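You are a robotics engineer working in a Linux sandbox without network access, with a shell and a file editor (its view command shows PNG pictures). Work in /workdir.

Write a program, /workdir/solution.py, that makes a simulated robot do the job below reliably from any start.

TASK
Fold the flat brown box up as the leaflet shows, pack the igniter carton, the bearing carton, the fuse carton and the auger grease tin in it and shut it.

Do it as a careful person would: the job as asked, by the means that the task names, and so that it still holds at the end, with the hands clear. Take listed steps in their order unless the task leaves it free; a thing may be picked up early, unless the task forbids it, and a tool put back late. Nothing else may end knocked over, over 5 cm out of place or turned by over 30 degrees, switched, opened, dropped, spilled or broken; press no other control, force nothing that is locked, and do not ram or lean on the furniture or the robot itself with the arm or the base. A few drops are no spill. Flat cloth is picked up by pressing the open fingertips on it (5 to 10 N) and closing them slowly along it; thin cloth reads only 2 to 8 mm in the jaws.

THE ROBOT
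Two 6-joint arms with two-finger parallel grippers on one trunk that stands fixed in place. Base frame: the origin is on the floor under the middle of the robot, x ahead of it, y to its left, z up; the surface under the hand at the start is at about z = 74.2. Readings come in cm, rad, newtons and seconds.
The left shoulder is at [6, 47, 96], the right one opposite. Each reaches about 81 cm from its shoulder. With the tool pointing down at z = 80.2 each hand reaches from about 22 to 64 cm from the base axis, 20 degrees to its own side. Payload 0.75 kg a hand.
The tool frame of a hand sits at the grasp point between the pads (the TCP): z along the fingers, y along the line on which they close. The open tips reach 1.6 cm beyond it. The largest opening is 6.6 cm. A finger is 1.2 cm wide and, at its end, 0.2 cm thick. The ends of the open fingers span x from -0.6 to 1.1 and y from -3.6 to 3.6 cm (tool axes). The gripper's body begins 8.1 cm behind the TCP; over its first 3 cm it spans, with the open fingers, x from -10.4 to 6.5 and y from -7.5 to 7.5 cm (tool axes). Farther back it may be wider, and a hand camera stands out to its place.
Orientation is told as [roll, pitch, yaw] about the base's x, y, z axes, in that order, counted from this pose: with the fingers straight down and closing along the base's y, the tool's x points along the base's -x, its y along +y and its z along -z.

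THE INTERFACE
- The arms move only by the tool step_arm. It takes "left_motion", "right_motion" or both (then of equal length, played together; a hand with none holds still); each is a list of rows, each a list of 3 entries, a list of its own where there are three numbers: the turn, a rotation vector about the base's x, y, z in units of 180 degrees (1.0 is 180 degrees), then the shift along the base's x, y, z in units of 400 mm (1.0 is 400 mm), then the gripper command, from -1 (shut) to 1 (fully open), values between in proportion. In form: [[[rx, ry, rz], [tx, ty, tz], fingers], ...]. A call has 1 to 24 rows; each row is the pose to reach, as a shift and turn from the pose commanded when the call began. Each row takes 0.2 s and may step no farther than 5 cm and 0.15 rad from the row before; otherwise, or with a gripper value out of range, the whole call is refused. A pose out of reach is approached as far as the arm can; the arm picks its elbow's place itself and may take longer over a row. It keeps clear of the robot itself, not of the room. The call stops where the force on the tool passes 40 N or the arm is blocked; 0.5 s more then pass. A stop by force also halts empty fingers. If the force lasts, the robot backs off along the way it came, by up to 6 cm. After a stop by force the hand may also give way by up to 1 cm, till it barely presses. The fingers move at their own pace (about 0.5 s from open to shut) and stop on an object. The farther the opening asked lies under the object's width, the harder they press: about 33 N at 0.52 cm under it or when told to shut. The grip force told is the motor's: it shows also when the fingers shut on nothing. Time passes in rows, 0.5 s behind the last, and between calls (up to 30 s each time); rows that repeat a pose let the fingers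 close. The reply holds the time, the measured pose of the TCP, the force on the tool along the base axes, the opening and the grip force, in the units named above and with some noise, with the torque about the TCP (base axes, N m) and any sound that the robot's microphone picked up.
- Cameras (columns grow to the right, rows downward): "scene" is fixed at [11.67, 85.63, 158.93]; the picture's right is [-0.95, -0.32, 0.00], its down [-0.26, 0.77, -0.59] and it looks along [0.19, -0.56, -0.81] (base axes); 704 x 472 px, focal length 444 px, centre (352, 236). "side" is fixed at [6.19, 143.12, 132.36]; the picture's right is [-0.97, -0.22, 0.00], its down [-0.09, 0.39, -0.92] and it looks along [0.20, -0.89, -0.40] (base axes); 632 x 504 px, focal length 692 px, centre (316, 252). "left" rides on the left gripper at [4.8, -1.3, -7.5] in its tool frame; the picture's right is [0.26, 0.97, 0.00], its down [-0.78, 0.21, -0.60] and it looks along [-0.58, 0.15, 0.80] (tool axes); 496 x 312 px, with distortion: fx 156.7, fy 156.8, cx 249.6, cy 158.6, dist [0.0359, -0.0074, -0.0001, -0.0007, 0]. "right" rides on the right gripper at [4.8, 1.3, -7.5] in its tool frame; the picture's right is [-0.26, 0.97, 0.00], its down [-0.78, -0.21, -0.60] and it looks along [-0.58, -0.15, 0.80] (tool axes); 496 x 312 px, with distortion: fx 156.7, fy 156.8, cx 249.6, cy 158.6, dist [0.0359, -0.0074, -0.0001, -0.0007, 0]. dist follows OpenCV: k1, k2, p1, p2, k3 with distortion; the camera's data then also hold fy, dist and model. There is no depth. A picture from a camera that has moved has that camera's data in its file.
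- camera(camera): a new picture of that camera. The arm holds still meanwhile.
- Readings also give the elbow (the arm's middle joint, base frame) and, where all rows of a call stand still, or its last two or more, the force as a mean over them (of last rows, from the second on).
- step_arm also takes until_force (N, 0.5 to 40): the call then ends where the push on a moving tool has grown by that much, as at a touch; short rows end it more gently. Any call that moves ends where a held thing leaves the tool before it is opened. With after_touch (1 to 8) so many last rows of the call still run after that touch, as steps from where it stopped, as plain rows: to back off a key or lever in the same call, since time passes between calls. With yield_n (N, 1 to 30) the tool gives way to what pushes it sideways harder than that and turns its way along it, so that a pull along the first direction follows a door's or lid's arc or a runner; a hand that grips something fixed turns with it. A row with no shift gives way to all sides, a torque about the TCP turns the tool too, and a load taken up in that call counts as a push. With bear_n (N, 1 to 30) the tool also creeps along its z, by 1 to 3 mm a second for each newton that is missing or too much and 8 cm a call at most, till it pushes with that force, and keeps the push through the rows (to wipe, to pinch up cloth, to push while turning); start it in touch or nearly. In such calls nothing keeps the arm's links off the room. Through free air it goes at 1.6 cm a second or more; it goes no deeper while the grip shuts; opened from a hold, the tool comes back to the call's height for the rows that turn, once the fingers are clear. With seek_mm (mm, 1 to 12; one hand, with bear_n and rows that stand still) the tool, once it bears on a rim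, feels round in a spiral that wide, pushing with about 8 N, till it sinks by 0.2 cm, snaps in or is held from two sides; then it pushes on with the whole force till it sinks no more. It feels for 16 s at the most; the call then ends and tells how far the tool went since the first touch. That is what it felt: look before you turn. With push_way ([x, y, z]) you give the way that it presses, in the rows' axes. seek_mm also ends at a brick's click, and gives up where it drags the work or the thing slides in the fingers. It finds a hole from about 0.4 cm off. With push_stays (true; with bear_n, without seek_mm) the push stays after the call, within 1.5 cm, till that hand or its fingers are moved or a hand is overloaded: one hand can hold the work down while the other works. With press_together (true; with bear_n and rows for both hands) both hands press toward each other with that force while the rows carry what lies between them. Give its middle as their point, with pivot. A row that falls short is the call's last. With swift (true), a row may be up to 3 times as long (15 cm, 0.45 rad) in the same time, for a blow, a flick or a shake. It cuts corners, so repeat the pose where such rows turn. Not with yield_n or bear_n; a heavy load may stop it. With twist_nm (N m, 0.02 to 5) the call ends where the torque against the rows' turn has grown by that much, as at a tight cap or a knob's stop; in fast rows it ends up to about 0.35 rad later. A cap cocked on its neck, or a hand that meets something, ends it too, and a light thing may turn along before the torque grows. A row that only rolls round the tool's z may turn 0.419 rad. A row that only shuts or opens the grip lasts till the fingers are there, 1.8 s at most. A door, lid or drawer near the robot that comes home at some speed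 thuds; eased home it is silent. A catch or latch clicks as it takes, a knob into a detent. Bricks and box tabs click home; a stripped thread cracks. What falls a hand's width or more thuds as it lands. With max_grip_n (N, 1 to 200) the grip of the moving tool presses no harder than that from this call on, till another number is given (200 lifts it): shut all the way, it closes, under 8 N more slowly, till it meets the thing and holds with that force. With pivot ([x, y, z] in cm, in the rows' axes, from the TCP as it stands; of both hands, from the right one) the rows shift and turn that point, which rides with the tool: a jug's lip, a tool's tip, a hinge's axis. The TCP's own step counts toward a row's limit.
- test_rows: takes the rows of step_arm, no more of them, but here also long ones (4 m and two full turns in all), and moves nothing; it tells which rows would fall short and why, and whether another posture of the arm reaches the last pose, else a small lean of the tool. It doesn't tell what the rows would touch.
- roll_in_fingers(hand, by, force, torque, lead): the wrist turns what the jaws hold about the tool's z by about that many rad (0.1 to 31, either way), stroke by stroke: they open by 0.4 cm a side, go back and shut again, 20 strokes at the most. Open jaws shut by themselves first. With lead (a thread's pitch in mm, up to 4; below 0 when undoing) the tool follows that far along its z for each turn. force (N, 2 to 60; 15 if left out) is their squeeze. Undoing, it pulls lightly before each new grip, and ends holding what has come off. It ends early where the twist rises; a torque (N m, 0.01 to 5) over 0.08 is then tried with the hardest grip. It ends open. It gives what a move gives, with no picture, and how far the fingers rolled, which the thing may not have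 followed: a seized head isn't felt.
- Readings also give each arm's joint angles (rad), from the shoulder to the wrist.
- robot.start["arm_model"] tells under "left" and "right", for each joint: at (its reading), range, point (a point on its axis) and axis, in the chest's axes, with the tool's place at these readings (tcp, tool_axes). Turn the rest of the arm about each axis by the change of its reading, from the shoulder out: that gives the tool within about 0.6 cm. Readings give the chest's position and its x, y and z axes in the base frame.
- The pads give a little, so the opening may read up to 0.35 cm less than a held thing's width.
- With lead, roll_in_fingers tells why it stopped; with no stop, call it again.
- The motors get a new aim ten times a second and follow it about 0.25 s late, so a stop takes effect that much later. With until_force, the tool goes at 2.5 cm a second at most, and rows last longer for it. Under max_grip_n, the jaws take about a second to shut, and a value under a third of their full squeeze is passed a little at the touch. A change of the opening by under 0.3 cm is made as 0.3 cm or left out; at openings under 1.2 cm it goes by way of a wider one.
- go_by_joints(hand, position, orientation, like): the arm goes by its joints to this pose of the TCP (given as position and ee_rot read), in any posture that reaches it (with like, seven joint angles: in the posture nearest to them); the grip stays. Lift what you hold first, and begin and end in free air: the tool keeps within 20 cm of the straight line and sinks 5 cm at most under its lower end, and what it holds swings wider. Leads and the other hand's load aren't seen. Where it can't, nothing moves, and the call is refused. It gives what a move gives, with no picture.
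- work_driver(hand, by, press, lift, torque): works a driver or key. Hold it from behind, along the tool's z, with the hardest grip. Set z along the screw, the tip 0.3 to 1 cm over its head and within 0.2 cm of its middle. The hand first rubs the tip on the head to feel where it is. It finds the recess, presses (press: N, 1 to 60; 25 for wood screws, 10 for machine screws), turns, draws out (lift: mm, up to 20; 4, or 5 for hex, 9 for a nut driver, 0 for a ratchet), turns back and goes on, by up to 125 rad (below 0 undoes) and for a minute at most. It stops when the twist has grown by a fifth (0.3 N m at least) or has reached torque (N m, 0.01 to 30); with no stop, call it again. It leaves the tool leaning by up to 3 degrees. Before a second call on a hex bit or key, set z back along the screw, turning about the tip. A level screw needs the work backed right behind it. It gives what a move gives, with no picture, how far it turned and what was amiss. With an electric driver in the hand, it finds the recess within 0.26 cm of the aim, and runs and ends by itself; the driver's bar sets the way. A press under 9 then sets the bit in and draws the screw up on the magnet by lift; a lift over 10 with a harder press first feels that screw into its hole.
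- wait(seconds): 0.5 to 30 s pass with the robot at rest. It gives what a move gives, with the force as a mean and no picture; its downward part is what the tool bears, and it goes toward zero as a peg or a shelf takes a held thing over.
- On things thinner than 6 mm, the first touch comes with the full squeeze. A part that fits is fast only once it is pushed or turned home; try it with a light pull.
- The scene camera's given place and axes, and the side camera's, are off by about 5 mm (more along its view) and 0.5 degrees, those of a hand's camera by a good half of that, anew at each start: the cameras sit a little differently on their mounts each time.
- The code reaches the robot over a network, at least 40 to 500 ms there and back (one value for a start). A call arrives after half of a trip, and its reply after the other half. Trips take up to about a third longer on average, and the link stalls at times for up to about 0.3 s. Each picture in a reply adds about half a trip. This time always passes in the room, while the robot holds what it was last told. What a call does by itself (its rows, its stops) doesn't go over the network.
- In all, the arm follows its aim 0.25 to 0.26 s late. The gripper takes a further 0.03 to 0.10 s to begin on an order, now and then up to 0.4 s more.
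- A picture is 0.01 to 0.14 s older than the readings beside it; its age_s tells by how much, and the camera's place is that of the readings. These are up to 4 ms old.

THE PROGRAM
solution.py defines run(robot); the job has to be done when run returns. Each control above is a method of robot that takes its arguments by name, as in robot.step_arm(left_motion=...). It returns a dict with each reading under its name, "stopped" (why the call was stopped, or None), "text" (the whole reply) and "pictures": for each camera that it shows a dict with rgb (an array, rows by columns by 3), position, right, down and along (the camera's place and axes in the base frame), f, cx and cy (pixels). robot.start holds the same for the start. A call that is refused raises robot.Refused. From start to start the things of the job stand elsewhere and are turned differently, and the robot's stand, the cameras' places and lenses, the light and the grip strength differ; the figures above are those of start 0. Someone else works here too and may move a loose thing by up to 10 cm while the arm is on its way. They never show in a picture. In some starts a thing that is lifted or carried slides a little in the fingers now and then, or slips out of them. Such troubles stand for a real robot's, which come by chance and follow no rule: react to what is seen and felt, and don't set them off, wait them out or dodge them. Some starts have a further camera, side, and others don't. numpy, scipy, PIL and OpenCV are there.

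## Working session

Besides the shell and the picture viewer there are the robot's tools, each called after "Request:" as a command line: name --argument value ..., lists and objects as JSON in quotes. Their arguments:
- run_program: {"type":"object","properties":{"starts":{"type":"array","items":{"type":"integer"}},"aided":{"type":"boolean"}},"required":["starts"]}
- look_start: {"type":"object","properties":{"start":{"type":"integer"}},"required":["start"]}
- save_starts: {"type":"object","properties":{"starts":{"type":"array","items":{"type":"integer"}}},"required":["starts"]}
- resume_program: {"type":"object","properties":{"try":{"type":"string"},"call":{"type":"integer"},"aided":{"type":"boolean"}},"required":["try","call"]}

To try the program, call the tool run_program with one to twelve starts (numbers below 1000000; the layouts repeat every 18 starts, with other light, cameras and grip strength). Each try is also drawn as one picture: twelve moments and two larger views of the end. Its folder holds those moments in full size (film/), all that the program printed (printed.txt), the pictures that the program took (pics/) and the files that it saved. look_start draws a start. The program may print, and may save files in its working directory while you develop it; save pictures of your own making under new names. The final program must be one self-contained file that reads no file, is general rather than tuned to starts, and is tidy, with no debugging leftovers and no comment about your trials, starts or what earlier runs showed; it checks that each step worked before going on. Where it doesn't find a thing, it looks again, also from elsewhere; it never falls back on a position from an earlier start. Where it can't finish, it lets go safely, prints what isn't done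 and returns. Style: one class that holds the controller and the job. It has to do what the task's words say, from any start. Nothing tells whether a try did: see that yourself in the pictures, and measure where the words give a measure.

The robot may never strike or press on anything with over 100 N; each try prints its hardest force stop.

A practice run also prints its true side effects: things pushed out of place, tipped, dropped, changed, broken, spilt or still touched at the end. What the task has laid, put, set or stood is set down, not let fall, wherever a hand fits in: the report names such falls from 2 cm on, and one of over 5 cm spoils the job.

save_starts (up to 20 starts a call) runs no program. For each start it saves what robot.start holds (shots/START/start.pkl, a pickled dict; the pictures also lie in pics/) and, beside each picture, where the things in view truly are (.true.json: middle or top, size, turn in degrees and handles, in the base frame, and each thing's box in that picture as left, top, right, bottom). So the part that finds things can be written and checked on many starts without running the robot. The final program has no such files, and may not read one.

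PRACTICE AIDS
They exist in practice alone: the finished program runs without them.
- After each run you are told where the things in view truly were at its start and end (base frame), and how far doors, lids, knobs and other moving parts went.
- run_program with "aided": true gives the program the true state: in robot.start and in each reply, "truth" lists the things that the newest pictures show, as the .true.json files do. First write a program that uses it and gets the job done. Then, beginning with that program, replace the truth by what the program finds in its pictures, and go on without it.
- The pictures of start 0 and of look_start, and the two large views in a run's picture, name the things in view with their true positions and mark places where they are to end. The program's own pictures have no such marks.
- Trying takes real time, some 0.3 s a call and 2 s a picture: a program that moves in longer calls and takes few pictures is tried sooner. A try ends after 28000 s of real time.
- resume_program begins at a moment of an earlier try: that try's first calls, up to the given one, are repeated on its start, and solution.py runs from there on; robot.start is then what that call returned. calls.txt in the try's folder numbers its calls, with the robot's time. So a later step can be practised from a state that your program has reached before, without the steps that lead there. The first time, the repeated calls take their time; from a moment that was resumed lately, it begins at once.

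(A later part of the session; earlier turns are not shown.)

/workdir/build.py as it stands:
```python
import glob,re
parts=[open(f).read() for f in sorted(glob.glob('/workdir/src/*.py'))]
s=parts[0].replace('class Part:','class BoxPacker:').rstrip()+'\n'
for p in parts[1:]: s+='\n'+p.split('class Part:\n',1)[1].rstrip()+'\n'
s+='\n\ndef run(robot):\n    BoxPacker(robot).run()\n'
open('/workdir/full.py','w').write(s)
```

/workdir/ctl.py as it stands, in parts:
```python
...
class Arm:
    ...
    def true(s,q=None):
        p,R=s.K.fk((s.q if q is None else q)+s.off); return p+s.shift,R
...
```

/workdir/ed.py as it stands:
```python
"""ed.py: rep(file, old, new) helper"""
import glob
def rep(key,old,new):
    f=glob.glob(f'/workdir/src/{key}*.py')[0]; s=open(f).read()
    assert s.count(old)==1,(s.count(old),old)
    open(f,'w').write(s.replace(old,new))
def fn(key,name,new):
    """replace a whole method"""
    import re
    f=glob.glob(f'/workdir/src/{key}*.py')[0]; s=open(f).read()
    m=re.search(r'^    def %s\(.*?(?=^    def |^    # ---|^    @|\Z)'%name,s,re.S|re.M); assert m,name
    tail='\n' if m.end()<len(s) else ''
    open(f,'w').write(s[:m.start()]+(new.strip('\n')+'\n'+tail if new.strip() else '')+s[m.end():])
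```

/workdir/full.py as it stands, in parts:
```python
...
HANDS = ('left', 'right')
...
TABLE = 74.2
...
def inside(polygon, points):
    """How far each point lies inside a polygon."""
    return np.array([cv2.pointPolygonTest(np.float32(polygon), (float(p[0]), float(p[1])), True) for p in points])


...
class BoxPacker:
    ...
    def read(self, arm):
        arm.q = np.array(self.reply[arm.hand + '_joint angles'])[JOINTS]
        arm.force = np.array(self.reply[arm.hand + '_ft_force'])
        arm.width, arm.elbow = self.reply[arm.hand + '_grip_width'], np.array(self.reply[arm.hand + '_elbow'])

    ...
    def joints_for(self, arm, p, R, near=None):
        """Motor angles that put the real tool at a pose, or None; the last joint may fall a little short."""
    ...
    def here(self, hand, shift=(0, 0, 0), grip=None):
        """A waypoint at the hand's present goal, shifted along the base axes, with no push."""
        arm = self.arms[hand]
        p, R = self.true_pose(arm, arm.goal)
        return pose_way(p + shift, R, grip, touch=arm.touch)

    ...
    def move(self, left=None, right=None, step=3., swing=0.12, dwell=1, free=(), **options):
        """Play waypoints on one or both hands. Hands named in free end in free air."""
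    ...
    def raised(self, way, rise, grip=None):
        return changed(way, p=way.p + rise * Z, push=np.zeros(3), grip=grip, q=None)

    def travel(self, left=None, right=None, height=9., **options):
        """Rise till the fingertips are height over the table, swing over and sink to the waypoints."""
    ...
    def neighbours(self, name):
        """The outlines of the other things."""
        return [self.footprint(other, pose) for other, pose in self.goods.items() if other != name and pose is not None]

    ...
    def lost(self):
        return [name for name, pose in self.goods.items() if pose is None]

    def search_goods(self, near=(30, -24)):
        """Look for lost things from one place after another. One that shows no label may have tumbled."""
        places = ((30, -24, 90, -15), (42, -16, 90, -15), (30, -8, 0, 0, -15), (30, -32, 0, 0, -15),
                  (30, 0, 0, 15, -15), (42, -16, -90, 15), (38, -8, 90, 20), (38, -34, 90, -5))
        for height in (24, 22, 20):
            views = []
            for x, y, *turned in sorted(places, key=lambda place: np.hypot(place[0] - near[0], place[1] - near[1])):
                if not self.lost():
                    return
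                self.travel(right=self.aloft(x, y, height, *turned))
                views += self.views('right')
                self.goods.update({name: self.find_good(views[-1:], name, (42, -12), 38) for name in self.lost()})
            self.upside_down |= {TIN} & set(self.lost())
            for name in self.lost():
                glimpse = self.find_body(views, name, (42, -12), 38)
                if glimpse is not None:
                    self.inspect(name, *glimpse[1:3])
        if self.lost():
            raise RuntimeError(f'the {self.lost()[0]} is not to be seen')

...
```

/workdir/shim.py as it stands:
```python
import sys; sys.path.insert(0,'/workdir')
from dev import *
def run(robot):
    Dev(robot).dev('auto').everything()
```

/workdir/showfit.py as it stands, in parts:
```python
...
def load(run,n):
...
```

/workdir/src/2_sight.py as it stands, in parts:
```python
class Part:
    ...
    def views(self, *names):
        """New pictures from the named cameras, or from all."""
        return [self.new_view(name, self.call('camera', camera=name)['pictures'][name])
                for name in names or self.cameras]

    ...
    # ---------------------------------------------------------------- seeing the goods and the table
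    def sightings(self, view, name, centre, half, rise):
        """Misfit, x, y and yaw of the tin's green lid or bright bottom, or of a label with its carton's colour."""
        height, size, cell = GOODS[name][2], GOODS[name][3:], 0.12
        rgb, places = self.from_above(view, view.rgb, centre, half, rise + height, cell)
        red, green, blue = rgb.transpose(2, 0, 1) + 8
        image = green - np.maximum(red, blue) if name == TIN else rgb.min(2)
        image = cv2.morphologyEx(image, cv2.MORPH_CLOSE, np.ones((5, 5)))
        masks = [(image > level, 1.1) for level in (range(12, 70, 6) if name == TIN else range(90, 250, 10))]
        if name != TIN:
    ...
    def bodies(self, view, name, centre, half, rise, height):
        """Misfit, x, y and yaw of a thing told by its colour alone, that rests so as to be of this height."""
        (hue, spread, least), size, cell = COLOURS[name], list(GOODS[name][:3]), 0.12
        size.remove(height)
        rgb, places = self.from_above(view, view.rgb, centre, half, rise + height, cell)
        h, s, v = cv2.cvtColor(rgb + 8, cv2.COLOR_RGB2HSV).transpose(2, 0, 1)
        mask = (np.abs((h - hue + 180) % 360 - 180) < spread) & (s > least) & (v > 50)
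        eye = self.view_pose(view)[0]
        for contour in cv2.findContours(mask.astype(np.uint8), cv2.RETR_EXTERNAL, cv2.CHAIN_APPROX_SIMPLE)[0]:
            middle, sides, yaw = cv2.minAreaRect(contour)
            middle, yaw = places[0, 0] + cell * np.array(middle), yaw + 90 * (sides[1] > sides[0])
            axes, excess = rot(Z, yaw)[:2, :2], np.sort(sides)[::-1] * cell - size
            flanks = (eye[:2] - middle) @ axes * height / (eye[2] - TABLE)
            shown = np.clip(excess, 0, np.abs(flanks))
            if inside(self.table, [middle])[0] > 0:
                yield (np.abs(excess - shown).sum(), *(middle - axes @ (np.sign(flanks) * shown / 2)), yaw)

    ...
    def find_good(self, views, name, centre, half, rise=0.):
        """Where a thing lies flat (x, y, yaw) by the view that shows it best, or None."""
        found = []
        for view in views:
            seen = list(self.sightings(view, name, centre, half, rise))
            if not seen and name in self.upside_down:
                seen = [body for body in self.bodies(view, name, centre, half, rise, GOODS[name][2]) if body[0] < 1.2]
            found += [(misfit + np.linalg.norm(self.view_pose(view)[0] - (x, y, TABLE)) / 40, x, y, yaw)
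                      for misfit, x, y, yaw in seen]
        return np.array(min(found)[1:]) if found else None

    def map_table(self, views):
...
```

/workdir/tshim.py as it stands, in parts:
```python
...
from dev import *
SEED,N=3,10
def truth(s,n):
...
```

```bash
cd /workdir; cat src/9_tail.py; sed -n 95,300p src/1_arms.py
```

```text
class Part:
    # ---------------------------------------------------------------- the job
    def attempt(self, what, step, done=None, tries=3):
        """Repeat a step till done() sees that it has worked; a step that checks itself needs no done."""
        for _ in range(tries):
            if done and done():
                return
            try:
                step()
                if not done:
                    return
            except RuntimeError:
                self.recover()
        if not (done and done()):
            raise RuntimeError(f'{what} did not succeed')

    def recover(self):
        self.back_off()
        self.look(*HANDS)

    def prepare(self):
        """Find everything, and choose where the blank is to lie while each of its sides is folded."""
        self.survey()
        far_side_up = np.where(np.equal(STATE, 'far side'), 90., 0)
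        self.stations = {'far': self.station(32.5, 7.3, 4), 'near': self.station(39.7, 5, 0.5, 8, far_side_up)}
        self.free_line = min(-19, self.stations['near'][1] - 22.5)

    def far_side(self):
        self.attempt('sliding the blank into place', lambda: self.drag(self.stations['far']))
        self.attempt('measuring the arms', self.calibrate)
        self.fold_side('far')

    def stages(self):
        return [('finding the things', self.prepare),
                ('making room on the table', self.clear_the_table),
                ('folding the far side', self.far_side),
                ('folding the near side', lambda: self.fold_side('near')),
                ('folding the front ears', lambda: self.fold_ears('front', 7)),
                ('folding the front wall', self.fold_front),
                ('folding the back ears', lambda: self.fold_ears('back', 1)),
                ('folding the back wall', self.fold_back),
                ("folding the lid's wings and flap", self.fold_lid_edges),
                ('packing', self.pack),
                ('shutting the lid', lambda: self.attempt('shutting the lid', self.shut_lid, self.is_shut, 4))]

    def run(self):
        stages = self.stages()
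        for i, (_, stage) in enumerate(stages):
            try:
                stage()
            except (RuntimeError, ValueError, cv2.error, self.robot.Refused) as trouble:
                with suppress(self.robot.Refused):
                    self.back_off()
                print(f"Stopped: {trouble}. Not done: {', '.join(what for what, _ in stages[i:])}.")
                return
        print('The box is folded, packed and shut.')
        arm.doubt = (np.eye(12) - gain @ H) @ P
        arm.aim = (arm.aim[0] + change[:3], arm.aim[1] @ turn(change[3:6]))
        arm.bias = arm.bias + change[6:]

    # ---------------------------------------------------------------- moving
    def waypoint(self, point, R, grip=None, push=(0, 0, 0), touch=1.6 * Z):
        """The hand's point touch, by default that between its fingertips, at a point in the box's frame."""
        R = self.axes @ R
        return pose_way(self.origin + self.axes @ vec(*point) - R @ touch, R, grip, self.axes @ vec(*push), touch)

    def spot(self, point, R, side=None, width=0., grip=None, push=(0, 0, 0)):
        """A waypoint for the lowest corner of a fingertip; side names the finger by the way in which it lies."""
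        y = 0 if side is None else np.sign(R[:, 1] @ side) * width / 2
        return self.waypoint(point, R, grip, push, vec(-0.6 * np.clip(R[2, 0] * 10, -1, 1), y, 1.6))

    def grasp(self, point, along, across, grip=None, push=(0, 0, 0)):
        """A waypoint by the way that the fingers point and the way that they close."""
        z = unit(along)
        y = unit(across - z * (across @ z))
        return self.waypoint(point, np.column_stack([np.cross(y, z), y, z]), grip, push)

    def here(self, hand, shift=(0, 0, 0), grip=None):
        """A waypoint at the hand's present goal, shifted along the base axes, with no push."""
        arm = self.arms[hand]
        p, R = self.true_pose(arm, arm.goal)
        return pose_way(p + shift, R, grip, touch=arm.touch)

    def swung(self, arm, start, end, share):
        """Joint angles on the way from start to end, lifted where the fingertips or their load would dip."""
        points = np.array([(0, -3.3, 1.6), (0, 3.3, 1.6)]) if self.carrying is None else self.carrying
        q = start + share * (end - start)
        poses = [self.true_pose(arm, joints) for joints in (start, end, q)]
        *ends, now = (np.min(p[2] + points @ R[2]) for p, R in poses)
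        (p, R), dip = poses[2], min(ends) - now
        lifted = self.joints_for(arm, p + dip * Z, R, q) if dip > 0.1 else None
        return q if lifted is None else lifted

    def plan(self, ways, step, swing):
        """Joint angles, grip, push and contact point of each hand for each row."""
        rows = {h: [] for h in ways}
        state = {h: (self.arms[h].goal, self.arms[h].grip, self.arms[h].push, self.arms[h].touch) for h in ways}
        for i in range(max(map(len, ways.values()))):
            ends = {h: way[min(i, len(way) - 1)] for h, way in ways.items()}
            starts = {h: self.true_pose(self.arms[h], state[h][0]) for h in ways}
            count = 1
            for h, end in ends.items():
                angle = np.linalg.norm(rotvec(end.R @ starts[h][1].T))
                if end.q is not None:
                    angle = max(angle, np.abs(end.q - state[h][0]).max())
                count = max(count, int(max(np.linalg.norm(end.p - starts[h][0]) / step, angle / swing)) + 1)
            for h, end in ends.items():
                (q0, grip, push, touch), (p, R) = state[h], starts[h]
                q, w = q0, rotvec(end.R @ R.T)
                for f in np.arange(1, count + 1) / count:
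                    if end.q is not None:
                        q = self.swung(self.arms[h], q0, end.q, f)
                    else:
                        Q = turn(w * f) @ R
                        tip = (1 - f) * (p + R @ end.touch) + f * (end.p + end.R @ end.touch)
                        q = self.joints_for(self.arms[h], tip - Q @ end.touch, Q, q)
                    if q is None:
                        raise RuntimeError(f'the {h} hand cannot reach {end.p.round(1)}')
                    rows[h].append((q, grip if end.grip is None else end.grip, push + f * (end.push - push), end.touch))
                state[h] = rows[h][-1]
        return rows

    def wind_up(self, arm):
        """How far each joint yields under the arm's push."""
        _, R, J = self.forward(arm, arm.goal + arm.offset)
        return J.T @ np.r_[arm.push, np.cross(R @ arm.touch, arm.push)] / 100 / STIFFNESS

    def motor_angles(self, arm):
        """Where the motors have to aim for the arm to stand at its goal and exert its push."""
        return arm.goal + self.lag(arm, arm.goal) + self.wind_up(arm)

    def aim_for(self, arm, q, grip, push, touch):
        """The next row. Friction is made up for along a joint's motion, or along a firm push if it hardly moves."""
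        step = q - arm.goal
        arm.goal, arm.grip, arm.push, arm.touch = q, grip, push, touch
        arm.slack = np.clip(arm.slack + step / 0.002, -1, 1)
        if np.linalg.norm(push) > FIRM_PUSH:
            arm.slack = np.where(np.abs(step) < 0.012, np.clip(self.wind_up(arm) / 0.005, -1, 1), arm.slack)
        return self.forward(arm, self.motor_angles(arm))[:2] + (grip,)

    def move(self, left=None, right=None, step=3., swing=0.12, dwell=1, free=(), **options):
        """Play waypoints on one or both hands. Hands named in free end in free air."""
        ways = {h: w if isinstance(w, list) else [w] for h, w in zip(HANDS, (left, right)) if w is not None}
        plan = self.plan(ways, step, swing)
        arms = [self.arms[h] for h in ways]
        before = [arm.q for arm in arms]
        aims = [[self.aim_for(arm, *row) for row in plan[arm.hand] + plan[arm.hand][-1:] * dwell] for arm in arms]
        self.play([dict(zip(ways, row)) for row in zip(*aims)], options)
        for arm, q in zip(arms, before):
            if arm.hand in free:
                if self.true_pose(arm)[0][2] > self.true_pose(arm, arm.goal)[0][2] + 0.9 and arm.force[2] > 12:
                    self.give_up(arms, f'the {arm.hand} hand has come down on something')
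                self.learn(arm, (np.abs(arm.slack) > 0.99) & ((arm.q - q) * arm.slack > 0.004))
                arm.goal = arm.q

    def rows_for(self, aims):
        """One call's rows, each with the number of aims done by then; long steps between aims are split."""
        rows, last = [], {h: self.arms[h].aim for h in aims[0]}
        for i, row in enumerate(aims):
            gaps = {h: (row[h][0] - p, rotvec(row[h][1] @ R.T)) for h, (p, R, *_) in last.items()}
            count = 1 + int(max(max(np.linalg.norm(d) / 4.9, np.linalg.norm(w) / 0.147) for d, w in gaps.values()))
            for f in np.arange(1, count + 1) / count:
                between = {h: (last[h][0] + f * d, turn(f * w) @ last[h][1], row[h][2]) for h, (d, w) in gaps.items()}
                rows.append((i + int(f == 1), between))
            last = row
        return rows[:24]

    def encoded(self, arm, p, R, grip):
        """A row in the units of step_arm."""
        return [(rotvec(R @ arm.aim[1].T) / np.pi).tolist(), ((p - arm.aim[0]) / 40).tolist(),
                float(np.clip(2 * grip / OPEN - 1, -1, 1))]

    def give_up(self, arms, why):
        """Take the arms' goals back to where they stand, and end the step."""
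        for arm in arms:
            arm.goal, arm.push = arm.q, np.zeros(3)
        raise RuntimeError(why)

    def play(self, aims, options):
        """Send aims to the motors. Card that merely shifts between the jaws doesn't end the motion."""
        while aims:
            rows, arms = self.rows_for(aims), [self.arms[h] for h in aims[0]]
            motions = {arm.hand + '_motion': [self.encoded(arm, *row[arm.hand]) for _, row in rows] for arm in arms}
            text = self.call('step_arm', **motions, **options)['text']
            if self.reply['stopped']:
                for arm in self.arms.values():
                    arm.aim = self.forward(arm, arm.q)[:2]
                    arm.doubt[:6, :6] += np.diag([.05] * 3 + [.0001] * 3)
                slipped = re.search(r'stopped in row (\d+).*held thing left', text)
                if not slipped or self.carrying is not None:
                    self.give_up(self.arms.values(), self.reply['stopped'])
                idle = {h: (*self.forward(arm, self.motor_angles(arm))[:2], arm.grip) for h, arm in self.arms.items()}
                aims = [{**idle, **row} for row in aims[max(0, rows[int(slipped[1]) - 1][0] - 1):]]
                continue
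            short = re.findall(r'short by ([\d.]+) cm and ([\d.]+) rad', text)
            for arm in arms:
                arm.aim = rows[-1][1][arm.hand][:2]
                arm.doubt[:6, :6] += bool(short) * np.diag([1.] * 3 + [.001] * 3)
            allowed = 1.5 + max(np.linalg.norm(arm.push) for arm in arms) / 10
            if any(float(cm) + 15 * float(rad) > allowed for cm, rad in short):
                self.give_up(arms, 'a hand fell short of its aim')
            aims = aims[rows[-1][0]:]

    def call(self, name, **arguments):
        """Use one of the robot's controls, and take in the readings and the clicks heard."""
        self.reply = getattr(self.robot, name)(**arguments)
        self.clicks += str(self.reply.get('heard')).count('click')
        if 'left_joint angles' in self.reply:
            for arm in self.arms.values():
                self.read(arm)
        return self.reply

    def raised(self, way, rise, grip=None):
        return changed(way, p=way.p + rise * Z, push=np.zeros(3), grip=grip, q=None)

    def travel(self, left=None, right=None, height=9., **options):
        """Rise till the fingertips are height over the table, swing over and sink to the waypoints."""
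        ways = {}
        for hand, way in zip(HANDS, (left, right)):
            if way is not None:
                now, level = self.here(hand), TABLE + height + 1.6
                over = self.raised(way, max(0, level - way.p[2]), way.grip)
                over.q = self.joints_for(self.arms[hand], over.p, over.R)
                if over.q is None:
                    raise RuntimeError(f'the {hand} hand cannot reach {over.p.round(1)}')
                ways[hand] = [self.raised(now, max(0, level - now.p[2])), over, way]
        self.move(**ways, step=4, swing=0.14, free=list(ways), **options)

    def approach(self, ways, gaps=(4, 1.5, 0.6), height=9., **options):
        """Come to just over the waypoints that ways() gives, with a look on the way, in stages that mend the aim."""
        for _ in range(4):
            before = ways()
            self.travel(**{h: self.raised(w, gaps[0], w.grip) for h, w in before.items()}, height=height, **options)
            self.look(glance=True)
            if all(np.linalg.norm(w.p - before[h].p) < 1.2 for h, w in ways().items()):
                break
        for gap in gaps[1:]:
            self.move(**{h: self.raised(w, gap) for h, w in ways().items()}, free=list(before))

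    def tip(self, hand):
        """Where a hand's point of contact is, in the box's frame."""
        p, R = self.true_pose(self.arms[hand])
        return self.axes.T @ (p + R @ self.arms[hand].touch - self.origin)

    def anchored(self, hand, way):
        """A waypoint's posture and push, at the place where the hand has come to rest."""
        return changed(way, p=self.origin + self.axes @ self.tip(hand) - way.R @ way.touch - 0.03 * Z)

    def bear(self, **ways):
        """Set fingertips down softly, then push as the waypoints say from where they came to rest."""
        self.move(**{h: changed(w, push=6 * unit(w.push)) for h, w in ways.items()})
        self.move(**{h: self.anchored(h, w) for h, w in ways.items()})

    def back_off(self):
        """Let go and lift both hands clear, each leaning away from the other."""
        for hand in HANDS:
            with suppress(RuntimeError):
                grips = None, None, min(OPEN, self.arms[hand].width + 1.5)
                self.move(**{hand: [self.here(hand, 0.3 * Z, grip) for grip in grips]}, dwell=3)
        for hand, aside in zip(HANDS, (Y, -Y)):
            with suppress(RuntimeError):
                self.move(**{hand: self.here(hand, 2 * Z + aside - 6 * self.here(hand).R[:, 2])}, dwell=3)
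```

```bash
cd /workdir; grep -n "def reaches" -A6 src/*.py; grep -n "def joints_for" -A26 src/1_arms.py; python3 - <<'E'
from ed import *
rep('2','''for misfit, x, y, yaw in seen]
''','''for misfit, x, y, yaw in seen
                      if all(inside(other, [(x, y)])[0] < 0 for other in self.neighbours(name))]
''')
rep('3','''                self.goods.update({name: self.find_good(views[-1:], name, (42, -12), 38) for name in self.lost()})
''','''                for name in self.lost():
                    self.goods[name] = self.find_good(views[-1:], name, (42, -12), 38)
''')
E
cat dev.py | head -100
```

```text
src/1_arms.py:70:    def reaches(self, hand, way):
src/1_arms.py-71-        return self.joints_for(self.arms[hand], way.p, way.R) is not None
src/1_arms.py-72-
src/1_arms.py-73-    def stretch(self, hand, way):
src/1_arms.py-74-        """How far out from its shoulder a waypoint takes an arm's wrist."""
src/1_arms.py-75-        return np.hypot(*(way.p - 20 * way.R[:, 2] - self.arms[hand].points[1])[:2])
src/1_arms.py-76-
53:    def joints_for(self, arm, p, R, near=None):
54-        """Motor angles that put the real tool at a pose, or None; the last joint may fall a little short."""
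55-        if near is None:
56-            wrist = p - 20 * R[:, 2] - arm.points[1]
57-            seed = vec(np.arctan2(wrist[1], wrist[0]) * np.sign(arm.axes[0, 2]), 0.5, 1.2, 0, 1.4, 0)
58-            twist = self.forward(arm, seed)[1].T @ R
59-            seed[5] = np.arctan2(twist[1, 0], twist[0, 0]) * np.sign(arm.axes[5] @ arm.tool[:, 2])
60-        else:
61-            seed = near + arm.offset
62-        q, error = self.inverse(arm, p - arm.shift, R, seed)
63-        q = q - arm.offset
64-        if near is None:
65-            q[5] = (q[5] + np.pi) % (2 * np.pi) - np.pi
66-        held = np.clip(q, arm.limits[:, 0] + 0.03, arm.limits[:, 1] - 0.03)
67-        in_range = np.all(held[:5] == q[:5]) and abs(held[5] - q[5]) < 0.25
68-        return held if in_range and error < 0.05 and q[2] > 0.3 and q[4] > 0.12 else None
69-
70-    def reaches(self, hand, way):
71-        return self.joints_for(self.arms[hand], way.p, way.R) is not None
72-
73-    def stretch(self, hand, way):
74-        """How far out from its shoulder a waypoint takes an arm's wrist."""
75-        return np.hypot(*(way.p - 20 * way.R[:, 2] - self.arms[hand].points[1])[:2])
76-
77-    def lag(self, arm, q):
78-        """How far the motors' aim has to lead the joints, for gravity and friction."""
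79-        p, R, _ = self.forward(arm, q)
import pickle,time,traceback,sys,glob,json
from full import *
np.set_printoptions(precision=2,suppress=True,linewidth=200)
NAMES={'front':'front wall','rim':'wall top','inner':'inner wall','back':'back wall','lid':'lid','flap':'lid flap'}
for a,b in(('far','right'),('near','left')): NAMES.update({a+' side':b+' side',a+' front ear':b+' front ear',a+' back ear':b+' back ear',a+' wing':b+' lid wing'})
SHORT=dict(zip(STATE,'x y yaw FW WT IW BW L LF fS fFE fBE fW nS nFE nBE nW'.split()))
class Dev(BoxPacker):
    def __init__(s,robot):
        if len(robot.start.get('pictures',{}))<3: robot.start['pictures']=pickle.load(open('/workdir/shots/4/start.pkl','rb'))['pictures']
        super().__init__(robot)
    def dev(s,resume=None):
        s.out=open('log.txt','w'); s.n=0; s.seen={}; s.shown={}; s.t0=time.time()
        s.done=[]
        if resume=='auto':
            resume=None; sig=np.r_[s.arms['left'].q,s.arms['right'].q]; best=.012
            for f in sorted(glob.glob('/workdir/runs/*/sig_*.json'))[::-1][:600]:
                d=np.abs(np.array(json.load(open(f)))-sig).max()
                if d<best-.0005: best=d; resume=(f.split('/')[-2],int(f.split('_')[-1][:-5]))
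            s.log('resume',resume,best)
        if resume: s.__dict__.update(pickle.load(open('/workdir/runs/%s/state_%d.pkl'%resume,'rb')))
        if s.carrying is False: s.carrying=None
        s.note(s.reply); return s
    def save(s,tag=''):
        json.dump(np.r_[s.arms['left'].q,s.arms['right'].q].tolist(),open('sig_%d.json'%s.n,'w'))
        pickle.dump({k:v for k,v in s.__dict__.items() if k not in('robot','out','reply','t0','shown','survey_views','plain','owner')},open('state_%d.pkl'%s.n,'wb')); s.log('==',tag,'saved',s.n,'clock',s.reply.get('clock'),'real',round(time.time()-s.t0))
    def log(s,*a): print(*a,file=s.out,flush=True)
    def note(s,r):
        for t in r.get('truth',[]): s.seen[t['name'].replace('flat brown box ','').replace('flat brown box','box')]=dict(t,n=s.n)
    def call(s,name,**k):
        r=super().call(name,**k); s.n+=1; s.note(r)
        extra=[l for l in r['text'].split('\n') if l and not l.startswith(("stops so","left_",'right_','chest','clock','left joints','right joints','picture','camera'))]
        print(s.n,name,sys._getframe(2).f_code.co_name,{h:(s.tipof(h).round(1).tolist(),s.arms[h].force.round().tolist(),s.arms[h].width) for h in HANDS},s.truths(),file=open('texts.txt','a'))
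        if extra and name!='camera': s.log('   >>',s.n,' | '.join(extra)[:160])
        return r
    def tipof(s,h):
        a=s.arms[h]; p,R=s.true_pose(a); return s.axes.T@(p+R@a.touch-s.origin)
    def true_state(s):
        t=s.seen.get('box'); 
        if not t: return None
        yaw=t['yaw']
        for n,sg in(('front wall',-1),('back wall',1)):
            if n in s.seen:
                y=np.degrees(np.arctan2(sg*s.seen[n]['axis'][1],sg*s.seen[n]['axis'][0]))
                if abs(y-yaw)<1: yaw=(y+yaw)/2; break
        return np.array([*t['centre'][:2],yaw]+[s.seen.get(NAMES[n],{}).get('now',0) for n in STATE[3:]])
    def truths(s):
        T=s.true_state()
        return '' if T is None else ' '.join(f'{SHORT[n]}={v:.3g}' for n,v in zip(STATE,T) if abs(v)>.9)+f" tilt={s.seen['box']['tilt']}"*(s.seen['box']['tilt']>0)
    def compare(s,views,tag=''):
        T=s.true_state(); o=[]
        for i,n in enumerate(STATE[3:],3):
            stale='?' if T is not None and s.seen.get(NAMES[n],{}).get('n',0)<s.n-4 else ''
            e=0 if T is None else s.box[i]-T[i]
            if abs(s.box[i]-s.shown.get(n,0))>3 or abs(e-s.shown.get(n+'e',0))>4 and not stale:
                o.append(f'{SHORT[n]}={s.box[i]:.0f}'+(f'~{s.doubt[i]:.0f}' if s.doubt[i]>2.5 else '')+(f'({T[i]:.0f}{stale})' if abs(e)>2.5 else '')); s.shown[n]=s.box[i]; s.shown[n+'e']=e
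        s.log(f'#{s.n} {tag}',*s.box[:3].round(1),'' if T is None else 'e'+str((s.box[:3]-T[:3]).round(1)),f'q={s.borne_out(views):.2f}',*o)
    def fit(s,views,tune=False):
        before=s.box.copy(),s.doubt.copy(); ok=super().fit(views,tune); f=sys._getframe(1)
        while f.f_code.co_name in('look','watch','fit','watch_lid'): f=f.f_back
        T=s.true_state(); e=np.zeros(3) if T is None else s.box[:3]-T[:3]; last=getattr(s,'last_e',e); s.last_e=e
        if f.f_code.co_name!='approach' or not ok or np.any(np.abs(e-last)>(.3,.3,1)) or np.abs(s.box-before[0])[3:].max()>6 or np.abs(s.box-before[0])[:2].max()>1: s.compare(views,f.f_code.co_name+('' if ok else ' BAD'))
        pickle.dump(([(v.camera.name,v.q,v.K,v.rgb.astype('u1')) for v in views],before,s.box,s.errors,s.true_state()),open(f'fit_{s.n}.pkl','wb'))
        return ok
    def play(s,aims,o):
        k=getattr(s,'fine',0)
        if not k: return super().play(aims,o)
        for i in range(0,len(aims),k): super().play(aims[i:i+k],o)
    def everything(s,last='shut'):
        names='prepare clear_the_table far_side near_side front_ears fold_front back_ears lid_up wings pack shut'.split()
        try:
            for n,(_,f) in list(zip(names,s.stages()))[:names.index(last)+1]:
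                if n in s.done: continue
                f(); s.done.append(n); s.save(n)
        except Exception as e: s.log('FAILED',repr(e),[f'{f.name}:{f.lineno}' for f in traceback.extract_tb(e.__traceback__)[1:]]); s.log(s.truths())
    def learn(s,arm,moved):
        print(s.n,arm.hand,round(s.true_pose(arm)[0][2]-s.true_pose(arm,arm.goal)[0][2],2),arm.force[2],file=open('free.txt','a'))
        super().learn(arm,moved)
    def still_there(s,name,view):
        b=s.goods[name]; ok=super().still_there(name,view)
        if not ok: s.log('   >> MISS',s.n,name,'z%.1f'%s.here(view.camera.name).p[2],b,s.goods[name],s.seen[name]['centre'] if name in s.seen else '')
        return ok
    def looks_the_same(s,name,a,b):
        if getattr(s,'dry',0): return True
        ok=super().looks_the_same(name,a,b)
        if not ok: s.log('   >> UNLIKE',s.n,name,s.goods[name],s.seen[name]['centre'] if name in s.seen else '')
        return ok
    def pull_clear(s,name,pose):
        f=lambda:[s.seen[name][k] for k in('centre','yaw','tilt','n')] if name in s.seen else ''
        s.log('   >> PULL',s.n,name,pose,f()); super().pull_clear(name,pose); s.log('   >>   ->',s.n,f())
    def recover(s):
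        t=sys.exc_info()[1]
        s.log('TROUBLE',s.n,str(t)[:90],[f'{f.name}:{f.lineno}' for f in traceback.extract_tb(t.__traceback__)[1:-1]],s.truths()[:90])
        if getattr(s,'strict',0): raise KeyError('strict')
        super().recover()
Trouble=RuntimeError
```

```bash
cd /workdir; python3 - <<'E'
from ed import *
fn('1','travel','''    def travel(self, left=None, right=None, height=9., **options):
        """Rise till the fingertips are height over the table, swing over and sink to the waypoints."""
        ways, levels = {}, TABLE + 1.6 + np.linspace(height, min(height, 9), 4)
        for hand, way in zip(HANDS, (left, right)):
            if way is not None:
                arm, now = self.arms[hand], self.here(hand)
                ups = [self.raised(now, max(0, level - now.p[2])) for level in levels]
                up = next((up for up in ups if self.joints_for(arm, up.p, up.R, arm.goal) is not None), ups[-1])
                over = self.raised(way, max(0, levels[0] - way.p[2]), way.grip)
                over.q = self.joints_for(arm, over.p, over.R)
                if over.q is None:
                    raise RuntimeError(f'the {hand} hand cannot reach {over.p.round(1)}')
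                ways[hand] = [up, over, way]
        self.move(**ways, step=4, swing=0.14, free=list(ways), **options)
''')
E
python3 build.py; sed -i 's/^SEED,N=3,10/SEED,N=6,10/' tshim.py; cp tshim.py solution.py
```

```text
(no output)
```

Request:
resume_program --try "083_start127" --call 540 --aided true

```text
start 127: the program ran to its end; ended at 1189 s after 216 calls; force stops 0; side effects: spare grease was dropped, not set down; spare igniter was dropped, not set down; igniter carton was let fall 7 cm into its place; auger grease tin was let fall 6 cm into its place; picture: runs/092_start127/film.png
truly, at the start (base frame, cm): flat brown box middle [43.3, 11.5, 74.3], turned 9.0 degrees; igniter carton middle [39.8, -28.2, 75.3], turned 156.0 degrees; flat brown box inside top [43.2, 11.7, 74.5], turned 9.0 degrees; bearing carton middle [59.5, -22.8, 75.2], turned 119.0 degrees; fuse carton middle [44.1, -19.2, 75.2], turned -176.0 degrees; auger grease tin middle [36.7, -40.7, 75.3], turned -98.0 degrees; flat brown box left front ear middle [32.8, -2.1, 74.3], turned to -0.0 degrees (shut 90.0, open 0.0); flat brown box left side middle [30.8, 9.5, 74.3], turned to 0.0 degrees (shut 90.0, open 0.0); flat brown box front wall middle [45.2, 0.1, 74.3], turned to -0.0 degrees (shut 90.0, open 0.0); flat brown box wall top middle [45.6, -2.7, 74.3], turned to -0.0 degrees (shut 90.0, open 0.0); flat brown box inner wall middle [46.1, -5.4, 74.3], turned to 0.0 degrees (shut 90.0, open 0.0); flat brown box left back ear middle [28.9, 20.9, 74.3], turned to 0.0 degrees (shut 90.0, open 0.0); flat brown box back wall middle [41.3, 23.0, 74.3], turned to -0.0 degrees (shut 90.0, open 0.0); flat brown box right front ear middle [57.6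, 2.0, 74.3], turned to -0.0 degrees (shut 90.0, open 0.0); flat brown box right side middle [55.7, 13.6, 74.3], turned to 0.0 degrees (shut 90.0, open 0.0); flat brown box right back ear middle [53.8, 25.0, 74.3], turned to 0.0 degrees (shut 90.0, open 0.0)
truly, at the end (base frame, cm): flat brown box middle [34.1, -4.0, 74.3], turned -3.0 degrees; igniter carton middle [37.8, -11.1, 76.1], turned 177.0 degrees; flat brown box inside top [34.1, -3.8, 74.5], turned -3.0 degrees; bearing carton middle [59.5, -22.8, 75.2], turned 119.0 degrees; fuse carton middle [30.1, -6.7, 75.5], turned 177.0 degrees; auger grease tin middle [38.6, -7.1, 75.5], turned 178.0 degrees; flat brown box lid flap middle [35.5, 23.3, 88.8], turned to 59.0 degrees (shut 90.0, open 0.0); flat brown box wall top middle [33.7, -12.8, 79.3], turned to 79.6 degrees (shut 90.0, open 0.0); flat brown box inner wall middle [33.7, -12.5, 77.0], turned to 99.4 degrees (shut 90.0, open 0.0); flat brown box front wall middle [33.7, -13.2, 76.8], turned to 89.5 degrees (shut 90.0, open 0.0); flat brown box lid middle [35.1, 16.5, 81.7], turned to 8.1 degrees (shut 90.0, open 0.0); flat brown box left lid wing middle [25.6, 16.1, 83.4], turned to 96.2 degrees (shut 90.0, open 0.0); flat brown box left side middle [24.0, -3.5, 76.8], turned to 90.3 degrees (shut 90.0, open 0.0); flat brown box right side middle [44.3, -4.5, 76.8], turned to 89.7 degrees (shut 90.0, open 0.0); flat brown box right lid wing middle [44.6, 15.2, 83.4], turned to 95.1 degrees (shut 90.0, open 0.0); flat brown box left back ear middle [27.2, 5.3, 76.8], turned to 87.6 degrees (shut 90.0, open 0.0)
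truly, parts that move: flat brown box left front ear turns from 90 (shut) to 0 (open) degrees: -0 at the start, -0 to 89.6 on the way, 89.6 at the end; flat brown box left side turns from 90 (shut) to 0 (open) degrees: 0 at the start, 0 to 90.3 on the way, 90.3 at the end; flat brown box front wall turns from 90 (shut) to 0 (open) degrees: -0 at the start, -0 to 89.6 on the way, 89.5 at the end; flat brown box wall top turns from 90 (shut) to 0 (open) degrees: -0 at the start, -0 to 79.9 on the way, 79.6 at the end; flat brown box inner wall turns from 90 (shut) to 0 (open) degrees: 0 at the start, 0 to 100.5 on the way, 99.4 at the end; flat brown box left back ear turns from 90 (shut) to 0 (open) degrees: 0 at the start, 0 to 87.7 on the way, 87.6 at the end; flat brown box back wall turns from 90 (shut) to 0 (open) degrees: -0 at the start, -0 to 28.3 on the way, 27.7 at the end; flat brown box right front ear turns from 90 (shut) to 0 (open) degrees: -0 at the start, -0 to -0 on the way, -0 at the end
```

```bash
cd /workdir; cat runs/092_start127/log.txt | grep -v '^#' | cut -c1-170
```

```text
resume ('083_start127', 540) 0.0
TOSS 576 wall 10 fuse [36.8, -19.3, 75.2] uv[  3.5 -15.2] yaw162 tilt180 n576
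  OK 611 fuse [30.1, -6.7, 75.5] uv[-3.8 -2.9] yaw177 tilt180 n611 [ 29.93  -6.83 176.82] {'fuse carton'}
TOSS 625 wall 1 auge [38.2, -7.8, 75.5] uv[ 4.3 -3.6] yaw-173 tilt180 n625
  OK 650 auge [38.2, -7.8, 75.5] uv[ 4.3 -3.6] yaw-173 tilt180 n650 [37.96 -7.88 90.  ] {'auger grease tin', 'fuse carton'}
TOSS 664 box 35 igni [37.8, -11.1, 76.1] uv[ 4.2 -6.8] yaw177 tilt90 n664
   >> PULL 683 igniter carton [ 79.56 -54.24  90.  ] [[37.8, -11.1, 76.1], 177.0, 90, 683]
TROUBLE 683 the igniter carton is out of reach ['<lambda>:25', 'transfer:1089', 'line_up:1067', 'search_goods:989', 'inspect:1005', 'pull_clear:89'] x=34.1 y=-4 yaw=-2.93
   >> PULL 710 igniter carton [ 75.3 -53.4  90. ] [[37.8, -11.1, 76.1], 177.0, 90, 710]
TROUBLE 710 the igniter carton is out of reach ['<lambda>:25', 'transfer:1089', 'line_up:1067', 'search_goods:989', 'inspect:1005', 'pull_clear:89'] x=34.1 y=-4 yaw=-2.93
   >> PULL 737 igniter carton [ 74.64 -53.52   0.  ] [[37.8, -11.1, 76.1], 177.0, 90, 737]
TROUBLE 737 the igniter carton is out of reach ['<lambda>:25', 'transfer:1089', 'line_up:1067', 'search_goods:989', 'inspect:1005', 'pull_clear:89'] x=34.1 y=-4 yaw=-2.93
   >> PULL 747 igniter carton [75.88 -0.67 23.78] [[37.8, -11.1, 76.1], 177.0, 90, 747]
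TROUBLE 747 the igniter carton is out of reach ['<lambda>:25', 'transfer:1089', 'line_up:1084', 'pull_clear:89'] x=34.1 y=-4 yaw=-2.93 FW=89.5 WT=79.6 IW=99.4 BW=27.7 L=8
FAILED 756 RuntimeError('packing did not succeed') ['attempt:1776'] igni [37.8, -11.1, 76.1] uv[ 4.1 -6.8] yaw177 tilt90 n756
```

```bash
cd /workdir; python3 - <<'E'
from ed import *
rep('2','''for misfit, x, y, yaw in seen
                      if all(inside(other, [(x, y)])[0] < 0 for other in self.neighbours(name))]
''','''for misfit, x, y, yaw in seen if self.may_lie_at(name, x, y)]
''')
rep('2','''            if inside(self.table, [middle])[0] > 0:
''','''            if inside(self.table, [middle])[0] > 0 and self.may_lie_at(name, *middle):
''')
rep('2','''    def sightings(self, view''','''    def may_lie_at(self, name, x, y):
        """Whether a place is near enough to work at, and not taken by another thing."""
        return x < 70 and all(inside(other, [(x, y)])[0] < 0 for other in self.neighbours(name))

    def sightings(self, view''')
E
python3 build.py; sed -i 's/^SEED,N=6,10/SEED,N=8,10/' tshim.py; cp tshim.py solution.py
python3 - <<'E'
import glob,json,numpy as np
P=[]
for f in glob.glob('/workdir/shots/*/pics/*scene.true.json')+glob.glob('/workdir/shots/*/*scene.true.json'):
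    d=json.load(open(f)); d=d if isinstance(d,list) else d.get('things',d)
    P+=[t['centre'] for t in d if 'carton' in t['name'] or 'tin' in t['name']]
P=np.array(P); print(len(P),P.min(0),P.max(0))
E
```

```text
84 [ 21.9 -40.7  75.2] [59.5  7.2 75.3]
```

Request:
resume_program --try "083_start127" --call 540 --aided true

```text
start 127: the program ran to its end; ended at 1527 s after 398 calls; force stops 0; side effects: spare grease on the floor; spare grease was dropped, not set down; picture: runs/093_start127/film.png
truly, at the start (base frame, cm): flat brown box middle [43.3, 11.5, 74.3], turned 9.0 degrees; igniter carton middle [39.8, -28.2, 75.3], turned 156.0 degrees; flat brown box inside top [43.2, 11.7, 74.5], turned 9.0 degrees; bearing carton middle [59.5, -22.8, 75.2], turned 119.0 degrees; fuse carton middle [44.1, -19.2, 75.2], turned -176.0 degrees; auger grease tin middle [36.7, -40.7, 75.3], turned -98.0 degrees; flat brown box left front ear middle [32.8, -2.1, 74.3], turned to -0.0 degrees (shut 90.0, open 0.0); flat brown box left side middle [30.8, 9.5, 74.3], turned to 0.0 degrees (shut 90.0, open 0.0); flat brown box front wall middle [45.2, 0.1, 74.3], turned to -0.0 degrees (shut 90.0, open 0.0); flat brown box wall top middle [45.6, -2.7, 74.3], turned to -0.0 degrees (shut 90.0, open 0.0); flat brown box inner wall middle [46.1, -5.4, 74.3], turned to 0.0 degrees (shut 90.0, open 0.0); flat brown box left back ear middle [28.9, 20.9, 74.3], turned to 0.0 degrees (shut 90.0, open 0.0); flat brown box back wall middle [41.3, 23.0, 74.3], turned to -0.0 degrees (shut 90.0, open 0.0); flat brown box right front ear middle [57.6, 2.0, 74.3], turned to -0.0 degrees (shut 90.0, open 0.0); flat brown box right side middle [55.7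, 13.6, 74.3], turned to 0.0 degrees (shut 90.0, open 0.0); flat brown box right back ear middle [53.8, 25.0, 74.3], turned to 0.0 degrees (shut 90.0, open 0.0)
truly, at the end (base frame, cm): flat brown box middle [34.2, -4.7, 74.3], turned -3.0 degrees; igniter carton middle [31.7, -0.1, 75.6], turned 176.0 degrees; flat brown box inside top [34.2, -4.5, 74.5], turned -3.0 degrees; bearing carton middle [40.3, -1.2, 75.5], turned 87.0 degrees; fuse carton middle [30.3, -7.6, 75.5], turned 177.0 degrees; flat brown box lid flap middle [35.4, 22.7, 88.7], turned to 59.0 degrees (shut 90.0, open 0.0); flat brown box wall top middle [33.8, -13.5, 79.3], turned to 79.4 degrees (shut 90.0, open 0.0); flat brown box inner wall middle [33.8, -13.2, 77.0], turned to 99.6 degrees (shut 90.0, open 0.0); flat brown box front wall middle [33.7, -13.9, 76.8], turned to 89.5 degrees (shut 90.0, open 0.0); flat brown box lid middle [35.1, 15.8, 81.7], turned to 8.0 degrees (shut 90.0, open 0.0); flat brown box left lid wing middle [25.6, 15.4, 83.4], turned to 96.1 degrees (shut 90.0, open 0.0); flat brown box left side middle [24.0, -4.2, 76.8], turned to 90.2 degrees (shut 90.0, open 0.0); flat brown box right side middle [44.3, -5.2, 76.8], turned to 89.7 degrees (shut 90.0, open 0.0); flat brown box right lid wing middle [44.6, 14.5, 83.4], turned to 95.1 degrees (shut 90.0, open 0.0); flat brown box left back ear middle [27.2, 4.6, 76.8], turned to 87.6 degrees (shut 90.0, open 0.0); flat brown box right back ear middle [42.0, 3.9, 76.8], turned to 87.9 degrees (shut 90.0, open 0.0)
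truly, parts that move: flat brown box left front ear turns from 90 (shut) to 0 (open) degrees: -0 at the start, -0 to 89.6 on the way, 89.6 at the end; flat brown box left side turns from 90 (shut) to 0 (open) degrees: 0 at the start, 0 to 90.3 on the way, 90.2 at the end; flat brown box front wall turns from 90 (shut) to 0 (open) degrees: -0 at the start, -0 to 89.6 on the way, 89.5 at the end; flat brown box wall top turns from 90 (shut) to 0 (open) degrees: -0 at the start, -0 to 79.9 on the way, 79.4 at the end; flat brown box inner wall turns from 90 (shut) to 0 (open) degrees: 0 at the start, 0 to 100.7 on the way, 99.6 at the end; flat brown box left back ear turns from 90 (shut) to 0 (open) degrees: 0 at the start, 0 to 87.7 on the way, 87.6 at the end; flat brown box back wall turns from 90 (shut) to 0 (open) degrees: -0 at the start, -0 to 28.3 on the way, 27.6 at the end; flat brown box right front ear turns from 90 (shut) to 0 (open) degrees: -0 at the start, -0 to -0 on the way, -0 at the end
```

```bash
cd /workdir; cat runs/093_start127/log.txt | grep -v '^#' | cut -c1-170
```

```text
resume ('083_start127', 540) 0.0
   >> 574 stopped in row 8 (right hand): the held thing left the tool; the commanded pose is now the measured one
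TOSS 585 box 52 igni [37.5, -24.0, 75.3] uv[  4.3 -19. ] yaw163 tilt0 n585
  OK 603 igni [31.7, -0.1, 75.6] uv[-2.6  4.7] yaw176 tilt0 n603 [ 31.17  -0.22 177.68] set()
TOSS 617 table 49 bear [31.5, -27.0, 75.2] uv[ -1.5 -22.3] yaw33 tilt0 n617
  OK 635 bear [40.3, -1.3, 75.5] uv[6.1 3.9] yaw87 tilt0 n635 [40.27 -1.42 87.14] set()
TOSS 649 wall 6 fuse [35.3, -14.6, 83.1] uv[ 1.6 -9.7] yaw-156 tilt6 n639
  OK 684 fuse [30.3, -7.6, 75.5] uv[-3.6 -2.9] yaw177 tilt180 n684 [ 30.12  -7.75 176.82] {'fuse carton'}
   >> 689 heard: thud, thud
TOSS 698 table 49 auge [88.1, -63.1, 1.3] uv[ 56.6 -55.8] yaw-43 tilt0 n697
TROUBLE 749 the auger grease tin is not to be seen ['<lambda>:25', 'transfer:1092', 'line_up:1070'] x=34.2 y=-4.7 yaw=-2.65 FW=89.5 WT=79.4 IW=99.6 BW=27.6 L=8 LF=59 fS=8
TROUBLE 809 the auger grease tin is not to be seen ['<lambda>:25', 'transfer:1092', 'line_up:1070'] x=34.2 y=-4.7 yaw=-2.65 FW=89.5 WT=79.4 IW=99.6 BW=27.6 L=8 LF=59 fS=8
TROUBLE 869 the auger grease tin is not to be seen ['<lambda>:25', 'transfer:1092', 'line_up:1070'] x=34.2 y=-4.7 yaw=-2.65 FW=89.5 WT=79.4 IW=99.6 BW=27.6 L=8 LF=59 fS=8
TROUBLE 929 the auger grease tin is not to be seen ['<lambda>:25', 'transfer:1092', 'line_up:1070'] x=34.2 y=-4.7 yaw=-2.65 FW=89.5 WT=79.4 IW=99.6 BW=27.6 L=8 LF=59 fS=8
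FAILED 938 RuntimeError('packing did not succeed') ['attempt:1779'] auge [88.1, -63.1, 1.3] uv[ 56.6 -55.8] yaw-43 tilt0 n697
```

```bash
cd /workdir; python3 build.py; awk 'length>120' full.py | head; python3 -m pyflakes full.py 2>&1 | head; ls runs | tail -5; rm -rf src_093; cp -r src src_093; cp shim.py solution.py; timeout 550 python3 dry.py 4 r12 2>&1 | tail -15
```

```text
python3.13: No module named pyflakes
089_start127
090_start127
091_start127
092_start127
093_start127
  > ignit [  56.  -15. -179.] -> [ 27. -24.   0.] right (180, 22, 0)
  > fuse  [ 38.  -1. -11.] -> [ 38.  -24.5   0. ] right (0, 12, 0)
  > auger [  57.    6. -112.] -> [28. -4. 55.] left (60, 32, 0)
  > beari [ 42.  11. -87.] -> [ 51.  -24.5   0. ] right (180, 40, 0)
== clear_the_table calls 53 pics 23 clock 107 r j2<66 j3>44 j5>21 j4<93 j6<153 l j2<57 j3>60 j5>18 j4<39 j6<57
== far_side calls 116 pics 61 clock 236 l j2<47 j3>71 j5>20 j4<90 j6<172 r j2<59 j3>51 j5>16 j4<82 j6<146 hands 2.8 sweep_side
== near_side calls 164 pics 82 clock 320 l j2<47 j3>73 j5>17 j4<62 j6<168 r j2<55 j3>69 j5>26 j4<48 j6<91 hands 2.9 break_side lstand 0.6 shut
== front_ears calls 190 pics 106 clock 385 l j2<46 j3>74 j5>21 j4<64 j6<143 r j2<61 j3>49 j5>25 j4<46 j6<91 hands 3.3 bend_ear
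== fold_front calls 224 pics 123 clock 447 l j2<46 j3>73 j5>21 j4<65 j6<125 r j2<50 j3>65 j5>38 j4<50 j6<46 hands 2.4 lift_front
== back_ears calls 250 pics 147 clock 505 r j2<48 j3>66 j5>37 j4<34 j6<45 l j2<48 j3>74 j5>11 j4<49 j6<73 lstand -1.7 bend_ear
== lid_up calls 268 pics 157 clock 542 l j2<47 j3>32 j5>30 j4<90 j6<67 r j2<41 j3>78 j5>37 j4<34 j6<36
== wings calls 336 pics 212 clock 668 r j2<55 j3>54 j5>40 j4<18 j6<68 l j2<35 j3>88 j5>30 j4<76 j6<105 lleaf -0.8 bend_wing
  > beari [ 51. -25.   0.] -> [5.9 3.7 0. ] right (0, 12, 0)
== pack calls 384 pics 244 clock 744 r j2<52 j3>59 j5>30 j4<17 j6<68 l j2<-10 j3>109 j5>72 j4<25 j6<15
== shut calls 402 pics 255 clock 789 l j2<34 j3>89 j5>30 j4<79 j6<140 r j2<31 j3>64 j5>28 j4<94 j6<56
```

```bash
cd /workdir; cp full.py solution.py; python3 -c "import ast;ast.parse(open('solution.py').read())"; tail -12 solution.py; grep -n "open(\|pickle\|truth\|/workdir" solution.py
```

```text
            try:
                stage()
            except (RuntimeError, ValueError, cv2.error, self.robot.Refused) as trouble:
                with suppress(self.robot.Refused):
                    self.back_off()
                print(f"Stopped: {trouble}. Not done: {', '.join(what for what, _ in stages[i:])}.")
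                return
        print('The box is folded, packed and shut.')


def run(robot):
    BoxPacker(robot).run()
```

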